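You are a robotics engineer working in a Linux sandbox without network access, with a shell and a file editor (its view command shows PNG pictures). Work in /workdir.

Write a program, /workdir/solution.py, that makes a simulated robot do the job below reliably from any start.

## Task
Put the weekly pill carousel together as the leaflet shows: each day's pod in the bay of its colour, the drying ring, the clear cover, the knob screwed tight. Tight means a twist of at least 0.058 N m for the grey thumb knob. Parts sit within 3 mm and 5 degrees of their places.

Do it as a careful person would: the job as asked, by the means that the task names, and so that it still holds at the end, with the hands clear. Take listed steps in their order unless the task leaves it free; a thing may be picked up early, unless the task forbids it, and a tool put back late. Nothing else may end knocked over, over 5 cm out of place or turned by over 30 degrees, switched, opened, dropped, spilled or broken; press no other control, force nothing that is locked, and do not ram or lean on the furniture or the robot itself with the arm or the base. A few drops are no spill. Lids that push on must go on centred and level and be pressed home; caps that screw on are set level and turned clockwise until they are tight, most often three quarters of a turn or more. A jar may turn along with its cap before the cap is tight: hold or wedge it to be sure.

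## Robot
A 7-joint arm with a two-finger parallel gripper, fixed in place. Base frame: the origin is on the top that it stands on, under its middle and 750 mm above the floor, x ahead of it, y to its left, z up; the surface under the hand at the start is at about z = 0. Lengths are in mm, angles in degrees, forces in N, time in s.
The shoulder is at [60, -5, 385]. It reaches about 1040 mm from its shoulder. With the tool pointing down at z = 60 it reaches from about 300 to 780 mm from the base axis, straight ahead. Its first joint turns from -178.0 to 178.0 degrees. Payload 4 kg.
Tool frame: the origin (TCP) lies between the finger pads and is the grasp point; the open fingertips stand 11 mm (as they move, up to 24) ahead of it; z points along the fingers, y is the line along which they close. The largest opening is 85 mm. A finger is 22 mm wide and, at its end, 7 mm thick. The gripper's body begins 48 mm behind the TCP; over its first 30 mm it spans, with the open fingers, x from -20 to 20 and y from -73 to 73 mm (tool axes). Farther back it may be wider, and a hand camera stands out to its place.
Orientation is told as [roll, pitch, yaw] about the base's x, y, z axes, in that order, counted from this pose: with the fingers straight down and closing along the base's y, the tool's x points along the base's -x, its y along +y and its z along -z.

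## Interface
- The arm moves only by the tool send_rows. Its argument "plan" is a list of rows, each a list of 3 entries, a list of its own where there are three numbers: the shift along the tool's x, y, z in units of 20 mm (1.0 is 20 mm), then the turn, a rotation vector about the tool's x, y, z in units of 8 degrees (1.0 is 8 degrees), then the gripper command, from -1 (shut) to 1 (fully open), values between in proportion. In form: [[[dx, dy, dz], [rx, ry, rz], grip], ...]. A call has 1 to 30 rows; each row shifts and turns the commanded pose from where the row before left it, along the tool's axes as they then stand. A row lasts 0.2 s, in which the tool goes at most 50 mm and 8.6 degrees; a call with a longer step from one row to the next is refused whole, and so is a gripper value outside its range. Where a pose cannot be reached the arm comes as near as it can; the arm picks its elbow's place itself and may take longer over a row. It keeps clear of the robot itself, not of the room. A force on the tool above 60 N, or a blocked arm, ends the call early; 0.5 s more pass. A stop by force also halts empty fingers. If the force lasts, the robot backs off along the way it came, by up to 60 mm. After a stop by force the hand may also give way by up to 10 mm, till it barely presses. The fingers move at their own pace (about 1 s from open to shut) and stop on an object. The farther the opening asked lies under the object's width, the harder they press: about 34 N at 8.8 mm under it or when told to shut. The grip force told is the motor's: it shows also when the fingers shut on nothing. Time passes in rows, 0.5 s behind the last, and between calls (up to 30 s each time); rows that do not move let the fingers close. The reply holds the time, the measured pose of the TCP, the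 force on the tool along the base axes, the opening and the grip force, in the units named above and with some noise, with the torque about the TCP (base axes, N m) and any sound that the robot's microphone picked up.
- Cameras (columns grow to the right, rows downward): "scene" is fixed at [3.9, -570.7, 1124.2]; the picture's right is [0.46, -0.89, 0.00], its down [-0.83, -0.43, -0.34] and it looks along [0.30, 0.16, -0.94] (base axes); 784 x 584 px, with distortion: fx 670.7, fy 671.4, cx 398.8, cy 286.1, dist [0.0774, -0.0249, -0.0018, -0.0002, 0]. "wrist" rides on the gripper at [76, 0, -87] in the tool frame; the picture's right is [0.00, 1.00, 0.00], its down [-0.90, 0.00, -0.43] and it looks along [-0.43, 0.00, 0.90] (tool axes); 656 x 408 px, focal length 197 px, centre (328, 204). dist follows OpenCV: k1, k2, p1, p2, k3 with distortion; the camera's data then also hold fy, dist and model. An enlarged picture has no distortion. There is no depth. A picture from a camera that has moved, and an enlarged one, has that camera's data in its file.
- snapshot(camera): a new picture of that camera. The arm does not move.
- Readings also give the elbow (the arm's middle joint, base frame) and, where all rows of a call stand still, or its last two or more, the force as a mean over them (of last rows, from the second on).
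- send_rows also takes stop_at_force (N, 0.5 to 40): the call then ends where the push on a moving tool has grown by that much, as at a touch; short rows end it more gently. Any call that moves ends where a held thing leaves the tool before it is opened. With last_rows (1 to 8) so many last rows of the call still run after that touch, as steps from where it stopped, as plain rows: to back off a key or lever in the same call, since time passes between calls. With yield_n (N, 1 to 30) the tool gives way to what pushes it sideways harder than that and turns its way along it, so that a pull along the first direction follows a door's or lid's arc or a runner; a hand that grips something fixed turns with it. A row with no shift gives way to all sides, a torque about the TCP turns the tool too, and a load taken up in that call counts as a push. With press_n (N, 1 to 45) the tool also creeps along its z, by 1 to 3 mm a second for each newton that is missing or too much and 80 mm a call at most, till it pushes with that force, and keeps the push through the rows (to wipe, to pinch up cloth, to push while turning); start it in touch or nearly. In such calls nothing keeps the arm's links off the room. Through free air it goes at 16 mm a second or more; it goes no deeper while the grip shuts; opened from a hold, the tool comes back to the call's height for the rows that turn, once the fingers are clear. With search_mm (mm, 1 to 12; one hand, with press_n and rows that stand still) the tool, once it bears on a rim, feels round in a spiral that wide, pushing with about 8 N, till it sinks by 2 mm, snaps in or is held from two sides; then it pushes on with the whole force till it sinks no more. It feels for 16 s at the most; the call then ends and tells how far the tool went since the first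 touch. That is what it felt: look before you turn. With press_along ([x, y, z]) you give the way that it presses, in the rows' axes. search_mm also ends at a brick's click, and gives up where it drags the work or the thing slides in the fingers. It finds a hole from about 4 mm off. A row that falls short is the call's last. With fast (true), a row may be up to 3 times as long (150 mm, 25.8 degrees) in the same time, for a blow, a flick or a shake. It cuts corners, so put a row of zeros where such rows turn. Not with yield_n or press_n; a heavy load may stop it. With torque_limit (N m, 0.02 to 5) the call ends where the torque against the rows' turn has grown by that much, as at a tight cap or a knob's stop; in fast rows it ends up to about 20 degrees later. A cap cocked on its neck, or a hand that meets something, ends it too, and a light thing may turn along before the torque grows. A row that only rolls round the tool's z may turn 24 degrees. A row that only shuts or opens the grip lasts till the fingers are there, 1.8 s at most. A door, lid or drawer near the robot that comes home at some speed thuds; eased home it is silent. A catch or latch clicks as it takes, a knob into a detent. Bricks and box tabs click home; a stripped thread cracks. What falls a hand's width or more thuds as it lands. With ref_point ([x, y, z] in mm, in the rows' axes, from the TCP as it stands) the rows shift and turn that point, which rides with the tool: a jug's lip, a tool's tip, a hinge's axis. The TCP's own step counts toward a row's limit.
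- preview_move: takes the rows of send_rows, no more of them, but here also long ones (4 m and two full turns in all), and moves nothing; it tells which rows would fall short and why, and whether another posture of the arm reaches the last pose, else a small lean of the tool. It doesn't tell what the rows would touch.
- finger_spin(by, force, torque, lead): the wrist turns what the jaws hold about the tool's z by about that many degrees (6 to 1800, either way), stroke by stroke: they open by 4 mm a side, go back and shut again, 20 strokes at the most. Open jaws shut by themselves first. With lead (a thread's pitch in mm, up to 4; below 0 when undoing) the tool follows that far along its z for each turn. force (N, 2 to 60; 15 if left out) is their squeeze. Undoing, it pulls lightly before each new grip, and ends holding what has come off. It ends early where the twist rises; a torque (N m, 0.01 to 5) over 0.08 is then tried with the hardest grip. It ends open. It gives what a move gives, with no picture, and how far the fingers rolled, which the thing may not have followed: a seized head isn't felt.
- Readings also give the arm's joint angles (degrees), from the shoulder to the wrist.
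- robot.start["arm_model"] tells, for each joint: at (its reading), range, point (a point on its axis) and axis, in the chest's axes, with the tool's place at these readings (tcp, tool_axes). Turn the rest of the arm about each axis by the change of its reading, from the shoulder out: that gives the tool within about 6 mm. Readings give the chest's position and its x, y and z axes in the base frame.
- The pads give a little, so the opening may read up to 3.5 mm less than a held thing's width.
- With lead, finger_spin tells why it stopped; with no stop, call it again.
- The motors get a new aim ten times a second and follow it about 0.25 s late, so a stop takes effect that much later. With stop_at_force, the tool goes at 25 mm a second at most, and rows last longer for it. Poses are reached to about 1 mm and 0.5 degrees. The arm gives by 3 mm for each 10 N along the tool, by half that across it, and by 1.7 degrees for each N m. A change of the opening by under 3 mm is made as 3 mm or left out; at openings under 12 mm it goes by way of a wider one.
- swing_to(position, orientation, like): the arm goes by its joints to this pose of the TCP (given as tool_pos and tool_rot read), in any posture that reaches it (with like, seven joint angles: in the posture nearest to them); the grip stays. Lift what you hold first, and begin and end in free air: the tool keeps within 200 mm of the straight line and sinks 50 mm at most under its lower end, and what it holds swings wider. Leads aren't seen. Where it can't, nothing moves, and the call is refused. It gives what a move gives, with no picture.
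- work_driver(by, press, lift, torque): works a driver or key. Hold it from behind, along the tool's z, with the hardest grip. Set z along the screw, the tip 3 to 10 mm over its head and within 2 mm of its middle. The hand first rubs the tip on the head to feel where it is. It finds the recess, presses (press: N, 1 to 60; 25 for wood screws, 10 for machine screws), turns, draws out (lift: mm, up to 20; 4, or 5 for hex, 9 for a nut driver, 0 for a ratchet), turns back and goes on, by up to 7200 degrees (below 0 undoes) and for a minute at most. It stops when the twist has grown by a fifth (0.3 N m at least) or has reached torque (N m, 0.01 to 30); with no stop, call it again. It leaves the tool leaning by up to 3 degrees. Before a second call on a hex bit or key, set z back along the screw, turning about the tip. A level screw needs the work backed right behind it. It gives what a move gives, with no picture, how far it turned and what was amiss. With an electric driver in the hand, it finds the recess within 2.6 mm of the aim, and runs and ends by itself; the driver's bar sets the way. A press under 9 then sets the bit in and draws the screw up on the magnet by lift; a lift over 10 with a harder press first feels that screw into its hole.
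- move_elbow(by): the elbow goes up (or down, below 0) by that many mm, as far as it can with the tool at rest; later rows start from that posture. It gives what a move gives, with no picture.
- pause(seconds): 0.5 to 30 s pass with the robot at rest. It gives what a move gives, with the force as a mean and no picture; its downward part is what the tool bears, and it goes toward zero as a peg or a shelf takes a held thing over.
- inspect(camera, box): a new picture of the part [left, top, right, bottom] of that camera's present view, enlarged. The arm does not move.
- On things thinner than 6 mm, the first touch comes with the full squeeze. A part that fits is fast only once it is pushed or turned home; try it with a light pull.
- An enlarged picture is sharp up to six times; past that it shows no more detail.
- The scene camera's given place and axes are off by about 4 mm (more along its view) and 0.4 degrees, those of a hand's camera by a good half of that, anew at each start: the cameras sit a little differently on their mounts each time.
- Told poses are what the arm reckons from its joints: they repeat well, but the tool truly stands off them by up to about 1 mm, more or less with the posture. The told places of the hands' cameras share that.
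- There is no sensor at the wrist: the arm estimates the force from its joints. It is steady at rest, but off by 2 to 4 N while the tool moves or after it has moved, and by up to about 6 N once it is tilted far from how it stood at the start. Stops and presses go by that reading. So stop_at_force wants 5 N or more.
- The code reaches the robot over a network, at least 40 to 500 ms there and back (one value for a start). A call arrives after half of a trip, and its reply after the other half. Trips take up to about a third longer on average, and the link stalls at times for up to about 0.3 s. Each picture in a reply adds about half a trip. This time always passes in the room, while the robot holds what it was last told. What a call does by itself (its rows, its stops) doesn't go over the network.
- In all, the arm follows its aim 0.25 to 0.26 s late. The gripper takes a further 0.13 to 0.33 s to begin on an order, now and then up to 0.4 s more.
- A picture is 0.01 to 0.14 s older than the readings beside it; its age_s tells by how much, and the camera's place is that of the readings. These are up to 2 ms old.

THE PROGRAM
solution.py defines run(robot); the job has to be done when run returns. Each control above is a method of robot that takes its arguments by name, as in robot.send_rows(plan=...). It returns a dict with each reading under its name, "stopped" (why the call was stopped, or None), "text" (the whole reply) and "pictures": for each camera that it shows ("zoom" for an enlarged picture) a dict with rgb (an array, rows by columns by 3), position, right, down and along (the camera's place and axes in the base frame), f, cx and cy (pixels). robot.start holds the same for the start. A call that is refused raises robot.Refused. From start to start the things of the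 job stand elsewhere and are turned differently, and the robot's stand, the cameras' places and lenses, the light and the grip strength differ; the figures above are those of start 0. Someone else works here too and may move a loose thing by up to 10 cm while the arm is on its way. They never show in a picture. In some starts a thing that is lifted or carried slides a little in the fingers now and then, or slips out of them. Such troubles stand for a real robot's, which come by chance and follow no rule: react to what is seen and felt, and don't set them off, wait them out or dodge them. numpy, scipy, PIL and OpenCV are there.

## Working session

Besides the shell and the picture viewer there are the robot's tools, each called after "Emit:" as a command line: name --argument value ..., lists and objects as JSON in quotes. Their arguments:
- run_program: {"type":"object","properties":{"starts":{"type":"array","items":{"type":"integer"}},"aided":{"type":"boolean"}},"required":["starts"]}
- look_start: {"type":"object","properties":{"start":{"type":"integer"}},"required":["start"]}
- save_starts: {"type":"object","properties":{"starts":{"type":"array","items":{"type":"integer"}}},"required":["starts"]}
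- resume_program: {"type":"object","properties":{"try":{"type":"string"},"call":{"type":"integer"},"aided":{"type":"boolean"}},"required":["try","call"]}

Start 0 reads:
clock: 0.0
tool_pos: [510.1, -188.0, 344.2]
tool_rot: [0.0, 0.0, 0.0]
contact_force: [0.0, 0.0, 0.0]
torque: [0.0, 0.0, 0.0]
width: 85.2
finger_force: 0.1
joint angles: [1.8, 30.2, 39.7, 83.6, -19.6, 73.2, -140.2]
elbow: [275.1, -0.0, 747.0]
chest position: [-0.1, -0.0, 384.8]
chest axes: [[1.0, -0.0002, 0.0], [0.0002, 1.0, 0.0], [0.0, 0.0, 1.0]]
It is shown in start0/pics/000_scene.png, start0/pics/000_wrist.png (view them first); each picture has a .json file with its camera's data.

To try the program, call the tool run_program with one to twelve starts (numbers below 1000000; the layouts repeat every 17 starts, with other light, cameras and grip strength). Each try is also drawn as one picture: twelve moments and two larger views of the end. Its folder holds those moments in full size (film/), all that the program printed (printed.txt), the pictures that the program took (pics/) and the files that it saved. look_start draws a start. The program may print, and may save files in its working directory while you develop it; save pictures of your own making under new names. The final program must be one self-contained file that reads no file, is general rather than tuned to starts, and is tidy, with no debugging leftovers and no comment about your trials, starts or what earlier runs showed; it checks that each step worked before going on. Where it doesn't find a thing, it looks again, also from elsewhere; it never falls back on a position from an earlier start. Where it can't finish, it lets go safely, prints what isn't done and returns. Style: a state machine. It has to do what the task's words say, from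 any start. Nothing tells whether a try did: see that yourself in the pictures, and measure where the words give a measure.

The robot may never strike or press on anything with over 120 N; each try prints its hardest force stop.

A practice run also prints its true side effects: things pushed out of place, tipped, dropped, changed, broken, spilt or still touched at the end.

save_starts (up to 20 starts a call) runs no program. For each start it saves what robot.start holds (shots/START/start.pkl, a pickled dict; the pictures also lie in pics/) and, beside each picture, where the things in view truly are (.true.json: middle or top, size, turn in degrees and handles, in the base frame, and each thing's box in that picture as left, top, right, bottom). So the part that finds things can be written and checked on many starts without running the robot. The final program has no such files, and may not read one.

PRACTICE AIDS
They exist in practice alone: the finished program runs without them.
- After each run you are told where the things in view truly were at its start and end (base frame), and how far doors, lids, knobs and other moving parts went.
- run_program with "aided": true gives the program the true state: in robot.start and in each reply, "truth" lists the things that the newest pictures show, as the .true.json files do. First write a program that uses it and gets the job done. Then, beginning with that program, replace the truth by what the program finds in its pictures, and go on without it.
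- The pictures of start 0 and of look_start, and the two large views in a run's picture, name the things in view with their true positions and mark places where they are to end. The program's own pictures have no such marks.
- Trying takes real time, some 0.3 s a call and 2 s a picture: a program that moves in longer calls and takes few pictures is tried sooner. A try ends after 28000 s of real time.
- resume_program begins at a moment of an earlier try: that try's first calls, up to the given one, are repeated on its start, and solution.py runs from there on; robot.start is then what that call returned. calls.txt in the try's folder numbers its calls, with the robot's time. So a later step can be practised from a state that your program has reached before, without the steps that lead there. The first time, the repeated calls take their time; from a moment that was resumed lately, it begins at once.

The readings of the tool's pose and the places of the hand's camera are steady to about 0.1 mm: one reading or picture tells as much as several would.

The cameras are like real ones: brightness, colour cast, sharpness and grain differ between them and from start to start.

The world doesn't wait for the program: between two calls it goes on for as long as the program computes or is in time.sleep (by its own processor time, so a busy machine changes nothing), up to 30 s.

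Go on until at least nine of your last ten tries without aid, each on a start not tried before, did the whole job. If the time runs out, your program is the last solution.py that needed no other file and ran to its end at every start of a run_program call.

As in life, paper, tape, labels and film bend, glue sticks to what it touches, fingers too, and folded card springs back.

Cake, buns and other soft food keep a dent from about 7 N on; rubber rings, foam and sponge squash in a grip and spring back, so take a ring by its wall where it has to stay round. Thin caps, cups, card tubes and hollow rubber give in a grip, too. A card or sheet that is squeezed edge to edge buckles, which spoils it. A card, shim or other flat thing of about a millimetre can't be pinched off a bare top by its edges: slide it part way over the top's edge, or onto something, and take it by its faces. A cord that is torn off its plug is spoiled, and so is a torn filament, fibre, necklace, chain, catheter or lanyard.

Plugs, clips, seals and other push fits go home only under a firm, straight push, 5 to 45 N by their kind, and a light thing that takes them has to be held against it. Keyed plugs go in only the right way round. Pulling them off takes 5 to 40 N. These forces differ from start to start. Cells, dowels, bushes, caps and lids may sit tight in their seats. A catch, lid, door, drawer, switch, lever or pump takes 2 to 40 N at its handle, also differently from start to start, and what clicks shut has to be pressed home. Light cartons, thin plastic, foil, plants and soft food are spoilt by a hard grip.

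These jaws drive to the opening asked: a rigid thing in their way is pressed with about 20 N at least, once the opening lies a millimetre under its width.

```bash
cd /workdir; ls -laR . | head -50; cat start0/pics/*.json; nproc; free -g; python3 -V
```

```text
.:
total 16
drwxr-xr-x  4 agent agent 4096 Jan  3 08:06 .
drwxr-xr-x 22 root  root  4096 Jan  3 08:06 ..
drwxr-xr-x  2 agent agent 4096 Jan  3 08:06 pics
drwxr-xr-x  3 agent agent 4096 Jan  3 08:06 start0

./pics:
total 8
drwxr-xr-x 2 agent agent 4096 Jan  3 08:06 .
drwxr-xr-x 4 agent agent 4096 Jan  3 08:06 ..

./start0:
total 12
drwxr-xr-x 3 agent agent 4096 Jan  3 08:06 .
drwxr-xr-x 4 agent agent 4096 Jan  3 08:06 ..
drwxr-xr-x 2 agent agent 4096 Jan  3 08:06 pics

./start0/pics:
total 940
drwxr-xr-x 2 agent agent   4096 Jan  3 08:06 .
drwxr-xr-x 3 agent agent   4096 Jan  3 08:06 ..
-rw-r--r-- 1 agent agent    274 Jan  1  1970 000_scene.json
-rw-r--r-- 1 agent agent 563188 Jan  1  1970 000_scene.png
-rw-r--r-- 1 agent agent    195 Jan  1  1970 000_wrist.json
-rw-r--r-- 1 agent agent 378313 Jan  1  1970 000_wrist.png
{"position": [3.9, -570.7, 1124.2], "right": [0.4604, -0.8877, 0.0], "down": [-0.8339, -0.4325, -0.343], "along": [0.3045, 0.1579, -0.9393], "f": 670.7, "cx": 398.8, "cy": 286.1, "fy": 671.4, "dist": [0.0774, -0.0249, -0.0018, -0.0002, 0], "model": "radial", "age_s": 0.105}{"position": [435.3, -187.5, 431.8], "right": [0.0016, 1.0, -0.0002], "down": [0.9021, -0.0014, 0.4314], "along": [0.4314, -0.0008, -0.9021], "f": 196.7, "cx": 328.0, "cy": 204.0, "age_s": 0.086}2
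               total        used        free      shared  buff/cache   available
Mem:               3           0           3           0           0           3
Swap:              0           0           0
Python 3.13.15
```

View /workdir/start0/pics/000_scene.png

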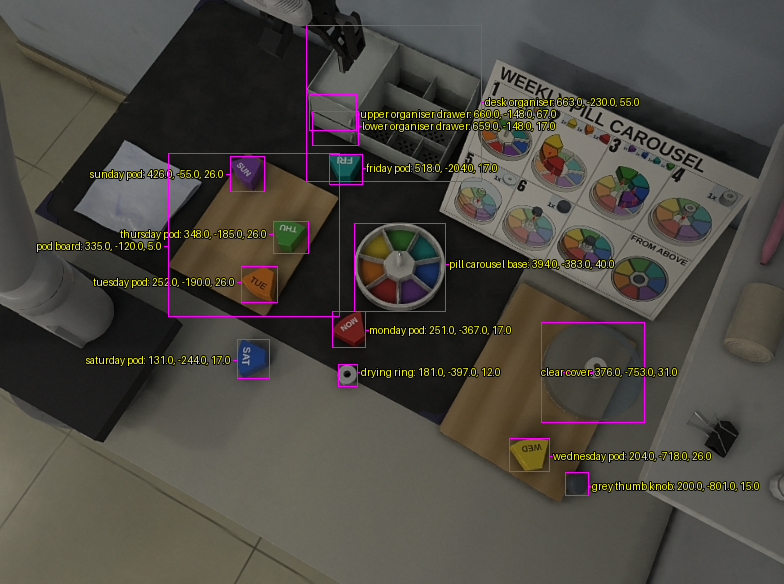

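View /workdir/start0/pics/000_wrist.png

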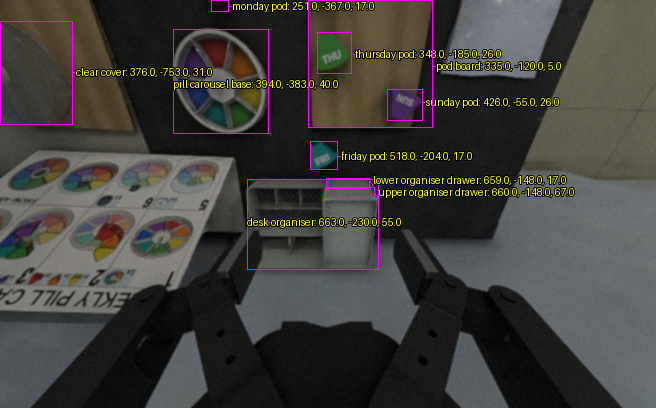

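Emit:
save_starts --starts '[0,1,2,3,4,5,6,7,8,9,10,11,12,13,14,15,16]'

```text
shots/0: start.pkl, pics/000_scene.true.json, pics/000_wrist.true.json
shots/1: start.pkl, pics/000_scene.true.json, pics/000_wrist.true.json
shots/2: start.pkl, pics/000_scene.true.json, pics/000_wrist.true.json
shots/3: start.pkl, pics/000_scene.true.json, pics/000_wrist.true.json
shots/4: start.pkl, pics/000_scene.true.json, pics/000_wrist.true.json
shots/5: start.pkl, pics/000_scene.true.json, pics/000_wrist.true.json
shots/6: start.pkl, pics/000_scene.true.json, pics/000_wrist.true.json
shots/7: start.pkl, pics/000_scene.true.json, pics/000_wrist.true.json
shots/8: start.pkl, pics/000_scene.true.json, pics/000_wrist.true.json
shots/9: start.pkl, pics/000_scene.true.json, pics/000_wrist.true.json
shots/10: start.pkl, pics/000_scene.true.json, pics/000_wrist.true.json
shots/11: start.pkl, pics/000_scene.true.json, pics/000_wrist.true.json
shots/12: start.pkl, pics/000_scene.true.json, pics/000_wrist.true.json
shots/13: start.pkl, pics/000_scene.true.json, pics/000_wrist.true.json
shots/14: start.pkl, pics/000_scene.true.json, pics/000_wrist.true.json
shots/15: start.pkl, pics/000_scene.true.json, pics/000_wrist.true.json
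shots/16: start.pkl, pics/000_scene.true.json, pics/000_wrist.true.json
```

```bash
cd /workdir; ls -R shots/0; cat shots/0/pics/000_scene.true.json; echo; python3 -c "
import pickle
d=pickle.load(open('shots/0/start.pkl','rb'))
for k,v in d.items():
    if k=='pictures':
        for c,p in v.items(): print(c,{a:(b.shape if a=='rgb' else b) for a,b in p.items()})
    else: print(k,v)
"; pip list 2>/dev/null
```

```text
shots/0:
pics
start.pkl

shots/0/pics:
000_scene.json
000_scene.png
000_scene.true.json
000_wrist.json
000_wrist.png
000_wrist.true.json
{"time_s": 0.0, "things": [{"name": "pill carousel base", "centre": [394.0, -383.0, 40.0], "size": [160.0, 160.0, 80.0], "yaw": -90.0, "tilt": 0, "foot_top_z": [0.0, 80.0], "box": [354, 223, 445, 311]}, {"name": "monday pod", "centre": [251.0, -367.0, 17.0], "size": [46.0, 59.0, 34.0], "yaw": 64.0, "tilt": 0, "foot_top_z": [0.0, 34.0], "box": [332, 311, 365, 347]}, {"name": "tuesday pod", "centre": [252.0, -190.0, 26.0], "size": [46.0, 59.0, 34.0], "yaw": 177.0, "tilt": 0, "foot_top_z": [9.0, 43.0], "box": [241, 266, 277, 302]}, {"name": "wednesday pod", "centre": [204.0, -718.0, 26.0], "size": [46.0, 59.0, 34.0], "yaw": 35.0, "tilt": 0, "foot_top_z": [9.0, 43.0], "box": [509, 438, 549, 471]}, {"name": "thursday pod", "centre": [348.0, -185.0, 26.0], "size": [46.0, 59.0, 34.0], "yaw": 18.0, "tilt": 0, "foot_top_z": [9.0, 43.0], "box": [273, 221, 308, 253]}, {"name": "friday pod", "centre": [518.0, -204.0, 17.0], "size": [46.0, 59.0, 34.0], "yaw": 27.0, "tilt": 0, "foot_top_z": [0.0, 34.0], "box": [329, 154, 362, 184]}, {"name": "saturday pod", "centre": [131.0, -244.0, 17.0], "size": [46.0, 59.0, 34.0], "yaw": 118.0, "tilt": 0, "foot_top_z": [0.0, 34.0], "box": [237, 339, 269, 378]}, {"name": "sunday pod", "centre": [426.0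, -55.0, 26.0], "size": [46.0, 59.0, 34.0], "yaw": 161.0, "tilt": 0, "foot_top_z": [9.0, 43.0], "box": [230, 156, 264, 191]}, {"name": "drying ring", "centre": [181.0, -397.0, 12.0], "size": [32.0, 30.0, 23.0], "yaw": -102.0, "tilt": 0, "foot_top_z": [0.0, 23.0], "box": [338, 364, 357, 386]}, {"name": "clear cover", "centre": [376.0, -753.0, 31.0], "size": [160.0, 156.0, 45.0], "yaw": 114.0, "tilt": 0, "foot_top_z": [9.0, 54.0], "box": [541, 322, 644, 422]}, {"name": "grey thumb knob", "centre": [200.0, -801.0, 15.0], "size": [30.0, 30.0, 18.0], "yaw": -29.0, "tilt": 28, "foot_top_z": [-3.0, 32.0], "box": [565, 472, 588, 495]}, {"name": "upper organiser drawer", "centre": [660.0, -148.0, 67.0], "handles": [[573.0, -189.0, 79.0]], "moves": "slides", "axis": [-1.0, 0.01, 0.0], "now": 0.0, "shut_open": [0.0, 130.0], "box": [309, 94, 356, 130]}, {"name": "desk organiser", "centre": [663.0, -230.0, 55.0], "size": [264.0, 167.0, 110.0], "yaw": -90.0, "tilt": 0, "foot_top_z": [0.0, 110.0], "box": [306, 25, 481, 181]}, {"name": "lower organiser drawer", "centre": [659.0, -148.0, 17.0], "handles": [[572.0, -189.0, 29.0]], "moves": "slides", "axis": [-1.0, 0.01, 0.0], "now": 1.5, "shut_open": [0.0, 130.0], "box": [312, 111, 358, 145]}, {"name": "pod board", "centre": [335.0, -120.0, 5.0], "size": [200.0, 260.0, 9.0], "yaw": -90.0, "tilt": 0, "foot_top_z": [0.0, 9.0], "box": [168, 153, 339, 316]}]}
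stopped None
text clock: 0.0
tool_pos: [510.1, -188.0, 344.2]
tool_rot: [0.0, 0.0, 0.0]
contact_force: [0.0, 0.0, 0.0]
torque: [0.0, 0.0, 0.0]
width: 85.2
finger_force: 0.1
joint angles: [1.8, 30.2, 39.7, 83.6, -19.6, 73.2, -140.2]
elbow: [275.1, -0.0, 747.0]
chest position: [-0.1, -0.0, 384.8]
chest axes: [[1.0, -0.0002, 0.0], [0.0002, 1.0, 0.0], [0.0, 0.0, 1.0]]
clock 0.0
tool_pos [510.1, -188.0, 344.2]
tool_rot [0.0, 0.0, 0.0]
contact_force [0.0, 0.0, 0.0]
torque [0.0, 0.0, 0.0]
width 85.2
finger_force 0.1
joint angles [1.8, 30.2, 39.7, 83.6, -19.6, 73.2, -140.2]
elbow [275.1, -0.0, 747.0]
chest position [-0.1, -0.0, 384.8]
chest axes [[1.0, -0.0002, 0.0], [0.0002, 1.0, 0.0], [0.0, 0.0, 1.0]]
scene {'position': array([   3.9, -570.7, 1124.2]), 'right': array([ 0.4604, -0.8877,  0.    ]), 'down': array([-0.8339, -0.4325, -0.343 ]), 'along': array([ 0.3045,  0.1579, -0.9393]), 'f': 670.7, 'cx': 398.8, 'cy': 286.1, 'fy': 671.4, 'dist': array([ 0.0774, -0.0249, -0.0018, -0.0002,  0.    ]), 'model': 'radial', 'age_s': 0.105, 'rgb': (584, 784, 3)}
wrist {'position': array([ 435.3, -187.5,  431.8]), 'right': array([ 1.6e-03,  1.0e+00, -2.0e-04]), 'down': array([ 0.9021, -0.0014,  0.4314]), 'along': array([ 4.314e-01, -8.000e-04, -9.021e-01]), 'f': 196.7, 'cx': 328.0, 'cy': 204.0, 'age_s': 0.086, 'rgb': (408, 656, 3)}
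arm_model {'at': [1.76, 30.18, 39.74, 83.65, -19.62, 73.21, -140.19], 'range': [[-175.0, 175.0], [-126.0, 126.0], [-175.0, 175.0], [2.0, 145.0], [-175.0, 175.0], [-117.0, 117.0], [-175.0, 175.0]], 'point': [[60.0, 0.0, -128.3], [60.2, -5.4, 0.0], [166.1, -8.5, 181.9], [275.1, -0.3, 361.7], [431.8, -123.0, 299.5], [509.8, -187.9, 269.0], [510.0, -187.7, 101.5]], 'axis': [[0.0, 0.0, 1.0], [-0.0307, 0.9995, 0.0], [-0.5025, -0.0154, -0.8645], [0.5288, 0.7855, -0.3214], [-0.7354, 0.6131, 0.2885], [0.6404, 0.768, 0.0002], [-0.0003, 0.0001, 1.0]], 'slides': [False, False, False, False, False, False, False], 'tcp': [510.0, -187.7, -40.5], 'tool_axes': [[-1.0, 0.0003, -0.0003], [0.0003, 1.0, -0.0001], [0.0003, -0.0001, -1.0]]}
```

```bash
cd /workdir; python3 -c "
import json,pickle
for s in range(17):
    d=pickle.load(open(f'shots/{s}/start.pkl','rb'))
    print('==',s,d['tool_pos'],d['tool_rot'],d['joint angles'],d['pictures']['scene']['position'],d['pictures']['scene']['along'],d['pictures']['scene']['f'],d['pictures']['scene']['rgb'].shape,d['pictures']['wrist']['f'],d['pictures']['wrist']['rgb'].shape,d['chest position'])
    for t in json.load(open(f'shots/{s}/pics/000_scene.true.json'))['things']:
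        print('  ',t['name'],t['centre'],t.get('size'),t.get('yaw'),t.get('tilt'),t.get('foot_top_z'))
"; python3 -c "
import cv2,scipy,numpy;print(cv2.__version__,scipy.__version__,numpy.__version__)"
```

```text
== 0 [510.1, -188.0, 344.2] [0.0, 0.0, 0.0] [1.8, 30.2, 39.7, 83.6, -19.6, 73.2, -140.2] [   3.9 -570.7 1124.2] [ 0.3045  0.1579 -0.9393] 670.7 (584, 784, 3) 196.7 (408, 656, 3) [-0.1, -0.0, 384.8]
   pill carousel base [394.0, -383.0, 40.0] [160.0, 160.0, 80.0] -90.0 0 [0.0, 80.0]
   monday pod [251.0, -367.0, 17.0] [46.0, 59.0, 34.0] 64.0 0 [0.0, 34.0]
   tuesday pod [252.0, -190.0, 26.0] [46.0, 59.0, 34.0] 177.0 0 [9.0, 43.0]
   wednesday pod [204.0, -718.0, 26.0] [46.0, 59.0, 34.0] 35.0 0 [9.0, 43.0]
   thursday pod [348.0, -185.0, 26.0] [46.0, 59.0, 34.0] 18.0 0 [9.0, 43.0]
   friday pod [518.0, -204.0, 17.0] [46.0, 59.0, 34.0] 27.0 0 [0.0, 34.0]
   saturday pod [131.0, -244.0, 17.0] [46.0, 59.0, 34.0] 118.0 0 [0.0, 34.0]
   sunday pod [426.0, -55.0, 26.0] [46.0, 59.0, 34.0] 161.0 0 [9.0, 43.0]
   drying ring [181.0, -397.0, 12.0] [32.0, 30.0, 23.0] -102.0 0 [0.0, 23.0]
   clear cover [376.0, -753.0, 31.0] [160.0, 156.0, 45.0] 114.0 0 [9.0, 54.0]
   grey thumb knob [200.0, -801.0, 15.0] [30.0, 30.0, 18.0] -29.0 28 [-3.0, 32.0]
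   upper organiser drawer [660.0, -148.0, 67.0] None None None None
   desk organiser [663.0, -230.0, 55.0] [264.0, 167.0, 110.0] -90.0 0 [0.0, 110.0]
   lower organiser drawer [659.0, -148.0, 17.0] None None None None
   pod board [335.0, -120.0, 5.0] [200.0, 260.0, 9.0] -90.0 0 [0.0, 9.0]
== 1 [388.3, 334.9, 292.1] [0.0, 0.0, 0.0] [40.2, 28.1, -7.8, 91.7, 4.2, 60.5, 130.8] [ 400.  -499.2  717.2] [ 0.0301  0.7066 -0.707 ] 320.4 (584, 784, 3) 196.7 (408, 656, 3) [-0.0, -0.0, 384.8]
   pill carousel base [464.0, 352.0, 40.0] [160.0, 160.0, 80.0] 0.0 0 [0.0, 80.0]
   monday pod [105.0, 386.0, 22.0] [46.0, 59.0, 34.0] 179.0 16 [0.0, 45.0]
   tuesday pod [314.0, 261.0, 26.0] [46.0, 59.0, 34.0] 119.0 0 [9.0, 43.0]
   wednesday pod [563.0, 82.0, 17.0] [46.0, 59.0, 34.0] 48.0 0 [0.0, 34.0]
   thursday pod [109.0, 309.0, 23.0] [46.0, 59.0, 34.0] -177.0 19 [-1.0, 47.0]
   friday pod [301.0, 516.0, 17.0] [46.0, 59.0, 34.0] -128.0 0 [0.0, 34.0]
   saturday pod [397.0, 124.0, 17.0] [46.0, 59.0, 34.0] 147.0 0 [0.0, 34.0]
   sunday pod [198.0, 529.0, 17.0] [46.0, 59.0, 34.0] 5.0 0 [0.0, 34.0]
   drying ring [506.0, 175.0, 12.0] [32.0, 30.0, 23.0] 146.0 0 [0.0, 23.0]
   clear cover [805.0, 377.0, 31.0] [160.0, 156.0, 45.0] -110.0 0 [9.0, 54.0]
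   grey thumb knob [767.0, 161.0, 18.0] [30.0, 30.0, 18.0] 169.0 0 [9.0, 27.0]
   pod board [220.0, 335.0, 5.0] [200.0, 260.0, 9.0] 0.0 0 [0.0, 9.0]
   upper organiser drawer [248.0, 660.0, 67.0] None None None None
   desk organiser [330.0, 663.0, 55.0] [264.0, 167.0, 110.0] 0.0 0 [0.0, 110.0]
   lower organiser drawer [248.0, 659.0, 17.0] None None None None
== 2 [303.0, -412.2, 264.9] [0.0, 0.0, 0.0] [-57.8, 30.7, 2.9, 92.5, -1.7, 56.8, -118.8] [ 420.9 -570.  1042.7] [ 0.1351  0.3386 -0.9312] 703.4 (584, 784, 3) 196.7 (408, 656, 3) [0.0, -0.0, 384.7]
   pill carousel base [644.0, -143.0, 40.0] [160.0, 160.0, 80.0] -48.0 0 [0.0, 80.0]
   monday pod [588.0, 39.0, 23.0] [46.0, 59.0, 34.0] -127.0 12 [-1.0, 46.0]
   tuesday pod [379.0, 60.0, 26.0] [46.0, 59.0, 34.0] -37.0 0 [9.0, 43.0]
   wednesday pod [511.0, -323.0, 17.0] [46.0, 59.0, 34.0] -9.0 0 [0.0, 34.0]
   thursday pod [459.0, 5.0, 26.0] [46.0, 59.0, 34.0] -63.0 0 [9.0, 43.0]
   friday pod [604.0, 135.0, 17.0] [46.0, 59.0, 34.0] 133.0 0 [0.0, 34.0]
   saturday pod [524.0, -205.0, 17.0] [46.0, 59.0, 34.0] 46.0 0 [0.0, 34.0]
   sunday pod [218.0, -18.0, 17.0] [46.0, 59.0, 34.0] 175.0 0 [0.0, 34.0]
   drying ring [724.0, -317.0, 22.0] [32.0, 30.0, 23.0] -169.0 1 [11.0, 34.0]
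   clear cover [761.0, -522.0, 27.0] [160.0, 156.0, 45.0] -41.0 4 [-2.0, 57.0]
   grey thumb knob [593.0, -396.0, 9.0] [30.0, 30.0, 18.0] 10.0 0 [0.0, 18.0]
== 3 [503.3, 203.6, 266.5] [-0.1, 0.0, 0.2] [4.1, 36.2, -33.3, 89.3, 21.8, 61.0, 137.2] [ 375.8 -343.4 1103.3] [ 0.217   0.1467 -0.9651] 723.3 (584, 784, 3) 196.7 (408, 656, 3) [-0.0, 0.1, 384.8]
   pill carousel base [663.0, -142.0, 40.0] [160.0, 160.0, 80.0] -58.0 0 [0.0, 80.0]
   monday pod [290.0, -96.0, 17.0] [46.0, 59.0, 34.0] 4.0 0 [0.0, 34.0]
   tuesday pod [419.0, -32.0, 26.0] [46.0, 59.0, 34.0] -3.0 0 [9.0, 43.0]
   wednesday pod [822.0, -562.0, 26.0] [46.0, 59.0, 34.0] 0.0 0 [9.0, 43.0]
   thursday pod [625.0, 105.0, 17.0] [46.0, 59.0, 34.0] -1.0 0 [0.0, 34.0]
   friday pod [551.0, 169.0, 17.0] [46.0, 59.0, 34.0] 158.0 0 [0.0, 34.0]
   saturday pod [383.0, 80.0, 26.0] [46.0, 59.0, 34.0] -135.0 0 [9.0, 43.0]
   sunday pod [434.0, -228.0, 17.0] [46.0, 59.0, 34.0] -81.0 0 [0.0, 34.0]
   drying ring [483.0, -114.0, 12.0] [32.0, 30.0, 23.0] 85.0 0 [0.0, 23.0]
   clear cover [945.0, -374.0, 31.0] [160.0, 156.0, 45.0] 105.0 6 [-3.0, 64.0]
   grey thumb knob [719.0, -272.0, 9.0] [30.0, 30.0, 18.0] 138.0 0 [0.0, 18.0]
   upper organiser drawer [678.0, 256.0, 67.0] None None None None
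   lower organiser drawer [676.0, 255.0, 17.0] None None None None
   pod board [428.0, 46.0, 5.0] [200.0, 260.0, 9.0] -45.0 0 [0.0, 9.0]
   desk organiser [737.0, 201.0, 55.0] [264.0, 167.0, 110.0] -45.0 0 [0.0, 110.0]
   clear tape [290.0, 128.0, 9.0] None None None None
== 4 [470.2, 259.6, 366.3] [0.0, -0.1, 0.2] [19.2, 27.5, -20.8, 79.9, 9.9, 74.3, 139.7] [-365.2  -97.1 1154.4] [ 0.615   0.2473 -0.7488] 781.4 (584, 784, 3) 196.7 (408, 656, 3) [-0.2, 0.1, 384.9]
   pill carousel base [485.0, 389.0, 40.0] [160.0, 160.0, 80.0] -10.0 0 [0.0, 80.0]
   monday pod [143.0, 572.0, 17.0] [46.0, 59.0, 34.0] 89.0 0 [0.0, 34.0]
   tuesday pod [179.0, 318.0, 26.0] [46.0, 59.0, 34.0] -152.0 0 [9.0, 43.0]
   wednesday pod [720.0, 444.0, 26.0] [46.0, 59.0, 34.0] 134.0 0 [9.0, 43.0]
   thursday pod [198.0, 471.0, 26.0] [46.0, 59.0, 34.0] 0.0 0 [9.0, 43.0]
   friday pod [195.0, 208.0, 17.0] [46.0, 59.0, 34.0] 71.0 0 [0.0, 34.0]
   saturday pod [558.0, 235.0, 17.0] [46.0, 59.0, 34.0] 0.0 0 [0.0, 34.0]
   sunday pod [453.0, 194.0, 17.0] [46.0, 59.0, 34.0] 8.0 0 [0.0, 34.0]
   drying ring [674.0, 106.0, 12.0] [32.0, 30.0, 23.0] 28.0 0 [0.0, 23.0]
   clear cover [916.0, 365.0, 31.0] [160.0, 156.0, 45.0] 155.0 0 [9.0, 54.0]
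   grey thumb knob [646.0, 376.0, 9.0] [30.0, 30.0, 18.0] -8.0 0 [0.0, 18.0]
   pod board [236.0, 370.0, 5.0] [200.0, 260.0, 9.0] 3.0 0 [0.0, 9.0]
== 5 [538.0, 75.5, 261.0] [0.0, 0.0, 0.0] [-22.1, 43.2, -53.8, 90.2, 37.2, 66.0, 140.0] [-211.9 -176.2 1147.3] [ 0.5152  0.3754 -0.7705] 781.4 (584, 784, 3) 196.7 (408, 656, 3) [0.1, -0.0, 384.7]
   pill carousel base [499.0, 345.0, 40.0] [160.0, 160.0, 80.0] 10.0 0 [0.0, 80.0]
   monday pod [177.0, 427.0, 26.0] [46.0, 59.0, 34.0] 144.0 0 [9.0, 43.0]
   tuesday pod [128.0, 313.0, 26.0] [46.0, 59.0, 34.0] 23.0 0 [9.0, 43.0]
   wednesday pod [913.0, 206.0, 26.0] [46.0, 59.0, 34.0] -53.0 0 [9.0, 43.0]
   thursday pod [381.0, 481.0, 17.0] [46.0, 59.0, 34.0] -89.0 0 [0.0, 34.0]
   friday pod [401.0, 79.0, 17.0] [46.0, 59.0, 34.0] -157.0 0 [0.0, 34.0]
   saturday pod [351.0, 370.0, 22.0] [46.0, 59.0, 34.0] 123.0 17 [-5.0, 49.0]
   sunday pod [398.0, 188.0, 17.0] [46.0, 59.0, 34.0] -89.0 0 [0.0, 34.0]
   drying ring [492.0, 183.0, 12.0] [32.0, 30.0, 23.0] -104.0 0 [0.0, 23.0]
   clear cover [729.0, 399.0, 30.0] [160.0, 156.0, 45.0] 93.0 5 [-3.0, 62.0]
   grey thumb knob [568.0, 196.0, 9.0] [30.0, 30.0, 18.0] 34.0 0 [0.0, 18.0]
   cover board [814.0, 297.0, 5.0] [220.0, 300.0, 9.0] 7.0 0 [0.0, 9.0]
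   binder clip [928.0, 250.0, 398.0] [32.0, 49.0, 17.0] 80.0 0 [390.0, 406.0]
== 6 [187.9, -420.1, 330.3] [-0.1, 0.0, 0.1] [-70.8, 21.6, 3.3, 94.1, -1.3, 64.3, -105.4] [ -64.1 -738.5 1399.1] [ 0.2861  0.2521 -0.9244] 781.4 (584, 784, 3) 196.7 (408, 656, 3) [-0.1, -0.1, 384.7]
   pill carousel base [384.0, -405.0, 40.0] [160.0, 160.0, 80.0] -98.0 0 [0.0, 80.0]
   monday pod [413.0, -253.0, 20.0] [46.0, 59.0, 34.0] 166.0 12 [-4.0, 45.0]
   tuesday pod [448.0, -37.0, 22.0] [46.0, 59.0, 34.0] 173.0 15 [-1.0, 45.0]
   wednesday pod [443.0, -768.0, 26.0] [46.0, 59.0, 34.0] 137.0 0 [9.0, 43.0]
   thursday pod [320.0, -26.0, 26.0] [46.0, 59.0, 34.0] 165.0 0 [9.0, 43.0]
   friday pod [158.0, -330.0, 17.0] [46.0, 59.0, 34.0] -39.0 0 [0.0, 34.0]
   saturday pod [210.0, -199.0, 26.0] [46.0, 59.0, 34.0] -4.0 0 [9.0, 43.0]
   sunday pod [482.0, -142.0, 17.0] [46.0, 59.0, 34.0] -104.0 0 [0.0, 34.0]
   drying ring [234.0, -504.0, 12.0] [32.0, 30.0, 23.0] -73.0 0 [0.0, 23.0]
   clear cover [405.0, -612.0, 31.0] [160.0, 156.0, 45.0] -103.0 0 [9.0, 54.0]
   grey thumb knob [199.0, -746.0, 15.0] [30.0, 30.0, 18.0] -171.0 26 [-1.0, 30.0]
   binder clip [250.0, -828.0, 398.0] [32.0, 49.0, 17.0] -10.0 0 [390.0, 406.0]
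   binder clip jaw [249.0, -835.0, 406.0] None None None None
   cover board [357.0, -664.0, 5.0] [220.0, 300.0, 9.0] -89.0 0 [0.0, 9.0]
== 7 [358.5, -397.6, 312.2] [0.0, 0.0, 0.0] [-51.1, 29.9, 3.5, 84.2, -1.9, 66.0, -125.1] [ 489.9 -660.2 1099.2] [ 0.1027  0.4264 -0.8987] 603.7 (584, 784, 3) 196.7 (408, 656, 3) [-0.0, -0.1, 384.9]
   pill carousel base [634.0, -130.0, 40.0] [160.0, 160.0, 80.0] -47.0 0 [0.0, 80.0]
   monday pod [340.0, -166.0, 17.0] [46.0, 59.0, 34.0] -62.0 0 [0.0, 34.0]
   tuesday pod [568.0, 178.0, 17.0] [46.0, 59.0, 34.0] 31.0 0 [0.0, 34.0]
   wednesday pod [642.0, -300.0, 17.0] [46.0, 59.0, 34.0] 135.0 0 [0.0, 34.0]
   thursday pod [381.0, 11.0, 26.0] [46.0, 59.0, 34.0] 60.0 0 [9.0, 43.0]
   friday pod [463.0, -324.0, 17.0] [46.0, 59.0, 34.0] 28.0 0 [0.0, 34.0]
   saturday pod [413.0, 158.0, 17.0] [46.0, 59.0, 34.0] -167.0 0 [0.0, 34.0]
   sunday pod [545.0, 1.0, 26.0] [46.0, 59.0, 34.0] -174.0 0 [9.0, 43.0]
   drying ring [548.0, -375.0, 12.0] [32.0, 30.0, 23.0] 162.0 0 [0.0, 23.0]
   clear cover [930.0, -397.0, 31.0] [160.0, 156.0, 45.0] -161.0 0 [9.0, 54.0]
   grey thumb knob [594.0, -462.0, 9.0] [30.0, 30.0, 18.0] -61.0 0 [0.0, 18.0]
== 8 [414.6, 188.0, 328.2] [0.0, 0.0, 0.0] [-0.7, 21.9, -38.9, 100.0, 15.2, 63.4, 137.0] [ 926.3 -181.   998.8] [-0.3108  0.3936 -0.8652] 586.3 (584, 784, 3) 196.7 (408, 656, 3) [-0.1, 0.1, 384.8]
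   pill carousel base [491.0, 401.0, 40.0] [160.0, 160.0, 80.0] -25.0 0 [0.0, 80.0]
   monday pod [333.0, 507.0, 17.0] [46.0, 59.0, 34.0] -17.0 0 [0.0, 34.0]
   tuesday pod [496.0, 235.0, 17.0] [46.0, 59.0, 34.0] -160.0 0 [0.0, 34.0]
   wednesday pod [501.0, 135.0, 17.0] [46.0, 59.0, 34.0] -5.0 0 [0.0, 34.0]
   thursday pod [357.0, 123.0, 17.0] [46.0, 59.0, 34.0] -123.0 0 [0.0, 34.0]
   friday pod [176.0, 128.0, 17.0] [46.0, 59.0, 34.0] 17.0 0 [0.0, 34.0]
   saturday pod [289.0, 399.0, 26.0] [46.0, 59.0, 34.0] -20.0 0 [9.0, 43.0]
   drying ring [689.0, 30.0, 12.0] [32.0, 30.0, 23.0] 162.0 0 [0.0, 23.0]
   clear cover [750.0, 411.0, 31.0] [160.0, 156.0, 45.0] 9.0 0 [9.0, 54.0]
   grey thumb knob [584.0, 231.0, 9.0] [30.0, 30.0, 18.0] -40.0 0 [0.0, 18.0]
   pod board [214.0, 348.0, 5.0] [200.0, 260.0, 9.0] -4.0 0 [0.0, 9.0]
== 9 [357.7, 330.1, 270.7] [0.0, 0.0, 0.0] [41.2, 27.1, -9.5, 98.4, 5.2, 55.0, 127.3] [ 573.1  -40.3 1143. ] [ 0.04    0.2529 -0.9667] 659.3 (584, 784, 3) 196.7 (408, 656, 3) [0.0, 0.0, 384.7]
   pill carousel base [508.0, 364.0, 40.0] [160.0, 160.0, 80.0] 10.0 0 [0.0, 80.0]
   monday pod [396.0, 78.0, 17.0] [46.0, 59.0, 34.0] -53.0 0 [0.0, 34.0]
   tuesday pod [232.0, 222.0, 26.0] [46.0, 59.0, 34.0] -69.0 0 [9.0, 43.0]
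   wednesday pod [765.0, 120.0, 23.0] [46.0, 59.0, 34.0] -146.0 12 [-1.0, 48.0]
   thursday pod [356.0, 443.0, 23.0] [46.0, 59.0, 34.0] -3.0 17 [-1.0, 46.0]
   friday pod [323.0, 317.0, 26.0] [46.0, 59.0, 34.0] 101.0 0 [9.0, 43.0]
   saturday pod [535.0, 171.0, 17.0] [46.0, 59.0, 34.0] 15.0 0 [0.0, 34.0]
   sunday pod [131.0, 544.0, 17.0] [46.0, 59.0, 34.0] -14.0 0 [0.0, 34.0]
   drying ring [982.0, 214.0, 12.0] [32.0, 30.0, 23.0] -157.0 0 [0.0, 23.0]
   clear cover [829.0, 385.0, 31.0] [160.0, 156.0, 45.0] -104.0 6 [-3.0, 65.0]
   grey thumb knob [648.0, 166.0, 18.0] [30.0, 30.0, 18.0] -71.0 0 [9.0, 27.0]
   pod board [226.0, 341.0, 5.0] [200.0, 260.0, 9.0] -8.0 0 [0.0, 9.0]
   clear tape [64.0, 296.0, 9.0] None None None None
   upper organiser drawer [248.0, 660.0, 67.0] None None None None
   desk organiser [330.0, 663.0, 55.0] [264.0, 167.0, 110.0] 0.0 0 [0.0, 110.0]
   lower organiser drawer [248.0, 659.0, 17.0] None None None None
== 10 [538.7, 74.0, 307.8] [0.0, -0.1, 0.0] [-24.6, 41.8, -59.8, 86.0, 37.0, 73.5, 140.6] [ 623.8   28.6 1169.5] [-0.0485  0.1242 -0.9911] 547.9 (584, 784, 3) 196.7 (408, 656, 3) [-0.1, 0.2, 384.9]
   pill carousel base [531.0, 346.0, 40.0] [160.0, 160.0, 80.0] -29.0 0 [0.0, 80.0]
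   monday pod [143.0, 310.0, 26.0] [46.0, 59.0, 34.0] 13.0 0 [9.0, 43.0]
   tuesday pod [172.0, 209.0, 26.0] [46.0, 59.0, 34.0] 78.0 0 [9.0, 43.0]
   wednesday pod [364.0, 290.0, 17.0] [46.0, 59.0, 34.0] 129.0 0 [0.0, 34.0]
   thursday pod [96.0, 507.0, 17.0] [46.0, 59.0, 34.0] 45.0 0 [0.0, 34.0]
   friday pod [305.0, 507.0, 17.0] [46.0, 59.0, 34.0] 4.0 0 [0.0, 34.0]
   saturday pod [325.0, 88.0, 17.0] [46.0, 59.0, 34.0] -94.0 0 [0.0, 34.0]
   sunday pod [202.0, 516.0, 17.0] [46.0, 59.0, 34.0] -9.0 0 [0.0, 34.0]
   drying ring [885.0, 118.0, 12.0] [32.0, 30.0, 23.0] 35.0 0 [0.0, 23.0]
   clear cover [822.0, 406.0, 31.0] [160.0, 156.0, 45.0] 17.0 0 [9.0, 54.0]
   grey thumb knob [721.0, 129.0, 9.0] [30.0, 30.0, 18.0] -139.0 0 [0.0, 18.0]
   binder clip [928.0, 250.0, 398.0] [32.0, 49.0, 17.0] 80.0 0 [390.0, 406.0]
   binder clip jaw [935.0, 249.0, 406.0] None None None None
== 11 [539.1, 65.6, 279.4] [-0.1, -0.1, -0.1] [-23.2, 41.4, -53.8, 88.9, 35.3, 67.9, 142.6] [  51.9  140.5 1100. ] [ 0.249  -0.0659 -0.9663] 619.8 (584, 784, 3) 196.7 (408, 656, 3) [-0.1, -0.1, 384.7]
   pill carousel base [337.0, 118.0, 40.0] [160.0, 160.0, 80.0] -90.0 0 [0.0, 80.0]
   monday pod [511.0, 269.0, 17.0] [46.0, 59.0, 34.0] -152.0 0 [0.0, 34.0]
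   tuesday pod [377.0, 477.0, 26.0] [46.0, 59.0, 34.0] -70.0 0 [9.0, 43.0]
   wednesday pod [157.0, 69.0, 17.0] [46.0, 59.0, 34.0] 29.0 0 [0.0, 34.0]
   thursday pod [339.0, 253.0, 17.0] [46.0, 59.0, 34.0] 16.0 0 [0.0, 34.0]
   friday pod [206.0, 205.0, 17.0] [46.0, 59.0, 34.0] -4.0 0 [0.0, 34.0]
   saturday pod [190.0, 324.0, 26.0] [46.0, 59.0, 34.0] -159.0 0 [9.0, 43.0]
   sunday pod [299.0, 448.0, 26.0] [46.0, 59.0, 34.0] -144.0 0 [9.0, 43.0]
   clear cover [386.0, -195.0, 31.0] [160.0, 156.0, 45.0] -118.0 0 [9.0, 54.0]
   grey thumb knob [252.0, -353.0, 9.0] [30.0, 30.0, 18.0] -28.0 0 [0.0, 18.0]
   carousel leaflet [618.0, -95.0, 134.0] [420.0, 193.0, 265.0] -89.0 1 [0.0, 268.0]
   desk organiser [663.0, 270.0, 55.0] [264.0, 167.0, 110.0] -90.0 0 [0.0, 110.0]
   upper organiser drawer [660.0, 352.0, 67.0] None None None None
   lower organiser drawer [659.0, 352.0, 17.0] None None None None
   cover board [307.0, -191.0, 5.0] [220.0, 300.0, 9.0] -83.0 0 [0.0, 9.0]
== 12 [581.0, -48.4, 308.7] [0.0, 0.0, 0.0] [21.4, 39.2, 48.5, 79.8, -29.6, 74.0, -151.3] [-186.7   32.1  803. ] [ 0.6303  0.3167 -0.7088] 699.7 (584, 784, 3) 196.7 (408, 656, 3) [0.1, 0.1, 384.7]
   pill carousel base [474.0, 394.0, 40.0] [160.0, 160.0, 80.0] 19.0 0 [0.0, 80.0]
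   tuesday pod [527.0, 244.0, 17.0] [46.0, 59.0, 34.0] -167.0 0 [0.0, 34.0]
   wednesday pod [646.0, 154.0, 17.0] [46.0, 59.0, 34.0] -25.0 0 [0.0, 34.0]
   thursday pod [99.0, 432.0, 23.0] [46.0, 59.0, 34.0] -119.0 11 [-1.0, 46.0]
   friday pod [370.0, 94.0, 17.0] [46.0, 59.0, 34.0] 87.0 0 [0.0, 34.0]
   saturday pod [319.0, 218.0, 26.0] [46.0, 59.0, 34.0] -73.0 0 [9.0, 43.0]
   sunday pod [175.0, 325.0, 26.0] [46.0, 59.0, 34.0] -57.0 0 [9.0, 43.0]
   drying ring [649.0, 360.0, 17.0] [32.0, 30.0, 23.0] -100.0 24 [-2.0, 35.0]
   clear cover [901.0, 209.0, 29.0] [160.0, 156.0, 45.0] 111.0 5 [-2.0, 60.0]
   grey thumb knob [746.0, 159.0, 18.0] [30.0, 30.0, 18.0] -120.0 0 [9.0, 27.0]
== 13 [275.3, -405.1, 296.5] [0.0, 0.0, 0.0] [-57.0, 26.2, 7.5, 93.8, -3.9, 60.4, -114.3] [-245.1  177.2  687.9] [ 0.321  -0.7292 -0.6043] 744.6 (584, 784, 3) 196.7 (408, 656, 3) [-0.0, -0.0, 385.0]
   pill carousel base [351.0, -522.0, 40.0] [160.0, 160.0, 80.0] -106.0 0 [0.0, 80.0]
   monday pod [388.0, -278.0, 26.0] [46.0, 59.0, 34.0] 146.0 0 [9.0, 43.0]
   tuesday pod [96.0, -235.0, 17.0] [46.0, 59.0, 34.0] 71.0 0 [0.0, 34.0]
   wednesday pod [137.0, -443.0, 17.0] [46.0, 59.0, 34.0] 97.0 0 [0.0, 34.0]
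   thursday pod [287.0, -317.0, 26.0] [46.0, 59.0, 34.0] 94.0 0 [9.0, 43.0]
   saturday pod [72.0, -637.0, 17.0] [46.0, 59.0, 34.0] -45.0 0 [0.0, 34.0]
   sunday pod [206.0, -289.0, 26.0] [46.0, 59.0, 34.0] 60.0 0 [9.0, 43.0]
   drying ring [233.0, -751.0, 22.0] [32.0, 30.0, 23.0] 158.0 0 [10.0, 34.0]
   clear cover [345.0, -797.0, 32.0] [160.0, 156.0, 45.0] 61.0 0 [9.0, 55.0]
   grey thumb knob [-6.0, -731.0, 9.0] [30.0, 30.0, 18.0] 149.0 0 [0.0, 18.0]
   pod board [285.0, -270.0, 5.0] [200.0, 260.0, 9.0] -90.0 0 [0.0, 9.0]
   clear tape [246.0, -114.0, 9.0] None None None None
   upper organiser drawer [610.0, -298.0, 67.0] None None None None
   desk organiser [613.0, -380.0, 55.0] [264.0, 167.0, 110.0] -90.0 0 [0.0, 110.0]
   lower organiser drawer [609.0, -298.0, 17.0] None None None None
== 14 [380.4, 388.5, 342.6] [0.0, 0.0, 0.0] [51.8, 29.1, 2.4, 79.5, -1.2, 71.4, 130.6] [ 810.5  -39.8 1050.8] [-0.1925  0.2198 -0.9564] 491.1 (584, 784, 3) 196.7 (408, 656, 3) [0.1, -0.1, 384.9]
   pill carousel base [502.0, 385.0, 40.0] [160.0, 160.0, 80.0] 8.0 0 [0.0, 80.0]
   monday pod [345.0, 523.0, 17.0] [46.0, 59.0, 34.0] -76.0 0 [0.0, 34.0]
   tuesday pod [222.0, 251.0, 26.0] [46.0, 59.0, 34.0] -76.0 0 [9.0, 43.0]
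   wednesday pod [644.0, 219.0, 28.0] [46.0, 59.0, 34.0] 106.0 0 [11.0, 45.0]
   thursday pod [237.0, 522.0, 17.0] [46.0, 59.0, 34.0] 116.0 0 [0.0, 34.0]
   friday pod [538.0, 207.0, 17.0] [46.0, 59.0, 34.0] 54.0 0 [0.0, 34.0]
   saturday pod [396.0, 121.0, 17.0] [46.0, 59.0, 34.0] 144.0 0 [0.0, 34.0]
   sunday pod [369.0, 354.0, 22.0] [46.0, 59.0, 34.0] 177.0 16 [0.0, 45.0]
   drying ring [819.0, 74.0, 12.0] [32.0, 30.0, 23.0] -152.0 0 [0.0, 23.0]
   clear cover [704.0, 443.0, 31.0] [160.0, 156.0, 45.0] 0.0 6 [-3.0, 65.0]
   grey thumb knob [766.0, 196.0, 20.0] [30.0, 30.0, 18.0] 119.0 0 [11.0, 29.0]
   pod board [254.0, 358.0, 5.0] [200.0, 260.0, 9.0] -4.0 0 [0.0, 9.0]
   upper organiser drawer [248.0, 660.0, 67.0] None None None None
   desk organiser [330.0, 663.0, 55.0] [264.0, 167.0, 110.0] 0.0 0 [0.0, 110.0]
   lower organiser drawer [248.0, 659.0, 17.0] None None None None
== 15 [519.8, 33.4, 361.7] [0.1, -0.1, -0.1] [-35.1, 41.2, -72.9, 84.5, 39.4, 82.9, 141.6] [ -54.3 -156.   925.5] [ 0.4938  0.4477 -0.7455] 764.9 (584, 784, 3) 196.7 (408, 656, 3) [-0.0, -0.1, 384.7]
   pill carousel base [490.0, 391.0, 40.0] [160.0, 160.0, 80.0] -19.0 0 [0.0, 80.0]
   monday pod [41.0, 444.0, 17.0] [46.0, 59.0, 34.0] -42.0 0 [0.0, 34.0]
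   tuesday pod [249.0, 391.0, 26.0] [46.0, 59.0, 34.0] 179.0 0 [9.0, 43.0]
   wednesday pod [652.0, 302.0, 22.0] [46.0, 59.0, 34.0] -56.0 15 [-5.0, 48.0]
   thursday pod [327.0, 518.0, 17.0] [46.0, 59.0, 34.0] -128.0 0 [0.0, 34.0]
   friday pod [192.0, 201.0, 26.0] [46.0, 59.0, 34.0] 78.0 0 [9.0, 43.0]
   saturday pod [433.0, 147.0, 17.0] [46.0, 59.0, 34.0] -16.0 0 [0.0, 34.0]
   sunday pod [344.0, 98.0, 17.0] [46.0, 59.0, 34.0] -131.0 0 [0.0, 34.0]
   drying ring [602.0, 215.0, 12.0] [32.0, 30.0, 23.0] -120.0 0 [0.0, 23.0]
   clear cover [854.0, 339.0, 31.0] [160.0, 156.0, 45.0] 11.0 0 [9.0, 54.0]
   grey thumb knob [609.0, 51.0, 9.0] [30.0, 30.0, 18.0] -134.0 0 [0.0, 18.0]
== 16 [426.1, -337.2, 351.1] [0.0, 0.0, 0.0] [-31.2, 28.5, 18.8, 80.1, -9.3, 72.9, -129.4] [-106.2   15.7  933.7] [ 0.3393 -0.4612 -0.8199] 588.3 (584, 784, 3) 196.7 (408, 656, 3) [0.2, -0.2, 384.7]
   pill carousel base [361.0, -507.0, 40.0] [160.0, 160.0, 80.0] -102.0 0 [0.0, 80.0]
   monday pod [270.0, -340.0, 22.0] [46.0, 59.0, 34.0] 128.0 13 [-3.0, 47.0]
   tuesday pod [350.0, -332.0, 24.0] [46.0, 59.0, 34.0] -170.0 14 [-1.0, 48.0]
   wednesday pod [198.0, -567.0, 17.0] [46.0, 59.0, 34.0] 39.0 0 [0.0, 34.0]
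   thursday pod [512.0, -398.0, 17.0] [46.0, 59.0, 34.0] -99.0 0 [0.0, 34.0]
   friday pod [505.0, -173.0, 17.0] [46.0, 59.0, 34.0] 19.0 0 [0.0, 34.0]
   saturday pod [123.0, -207.0, 17.0] [46.0, 59.0, 34.0] 60.0 0 [0.0, 34.0]
   sunday pod [365.0, -143.0, 26.0] [46.0, 59.0, 34.0] -55.0 0 [9.0, 43.0]
   drying ring [364.0, -633.0, 17.0] [32.0, 30.0, 23.0] 175.0 27 [0.0, 34.0]
   clear cover [382.0, -820.0, 32.0] [160.0, 156.0, 45.0] -128.0 1 [8.0, 56.0]
   grey thumb knob [127.0, -664.0, 9.0] [30.0, 30.0, 18.0] 0.0 0 [0.0, 18.0]
   pod board [335.0, -220.0, 5.0] [200.0, 260.0, 9.0] -90.0 0 [0.0, 9.0]
   upper organiser drawer [660.0, -248.0, 67.0] None None None None
   desk organiser [663.0, -330.0, 55.0] [264.0, 167.0, 110.0] -90.0 0 [0.0, 110.0]
   lower organiser drawer [659.0, -248.0, 17.0] None None None None
4.12.0 1.16.1 2.3.5
```

```bash
cd /workdir; mkdir -p v; python3 -c "
import pickle,cv2,numpy as np
ims=[pickle.load(open(f'shots/{s}/start.pkl','rb'))['pictures']['scene']['rgb'][:,:,::-1] for s in range(17)]
for k in range(4):
    a=[cv2.resize(i,(784,584)) for i in ims[1+4*k:5+4*k]]
    cv2.imwrite(f'v/m{k}.png',np.vstack([np.hstack(a[:2]),np.hstack(a[2:])]))
cv2.imwrite('v/leaf.png',cv2.resize(ims[0][40:340,420:770],None,fx=4,fy=4,interpolation=cv2.INTER_CUBIC))
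"
```

```text
(no output)
```

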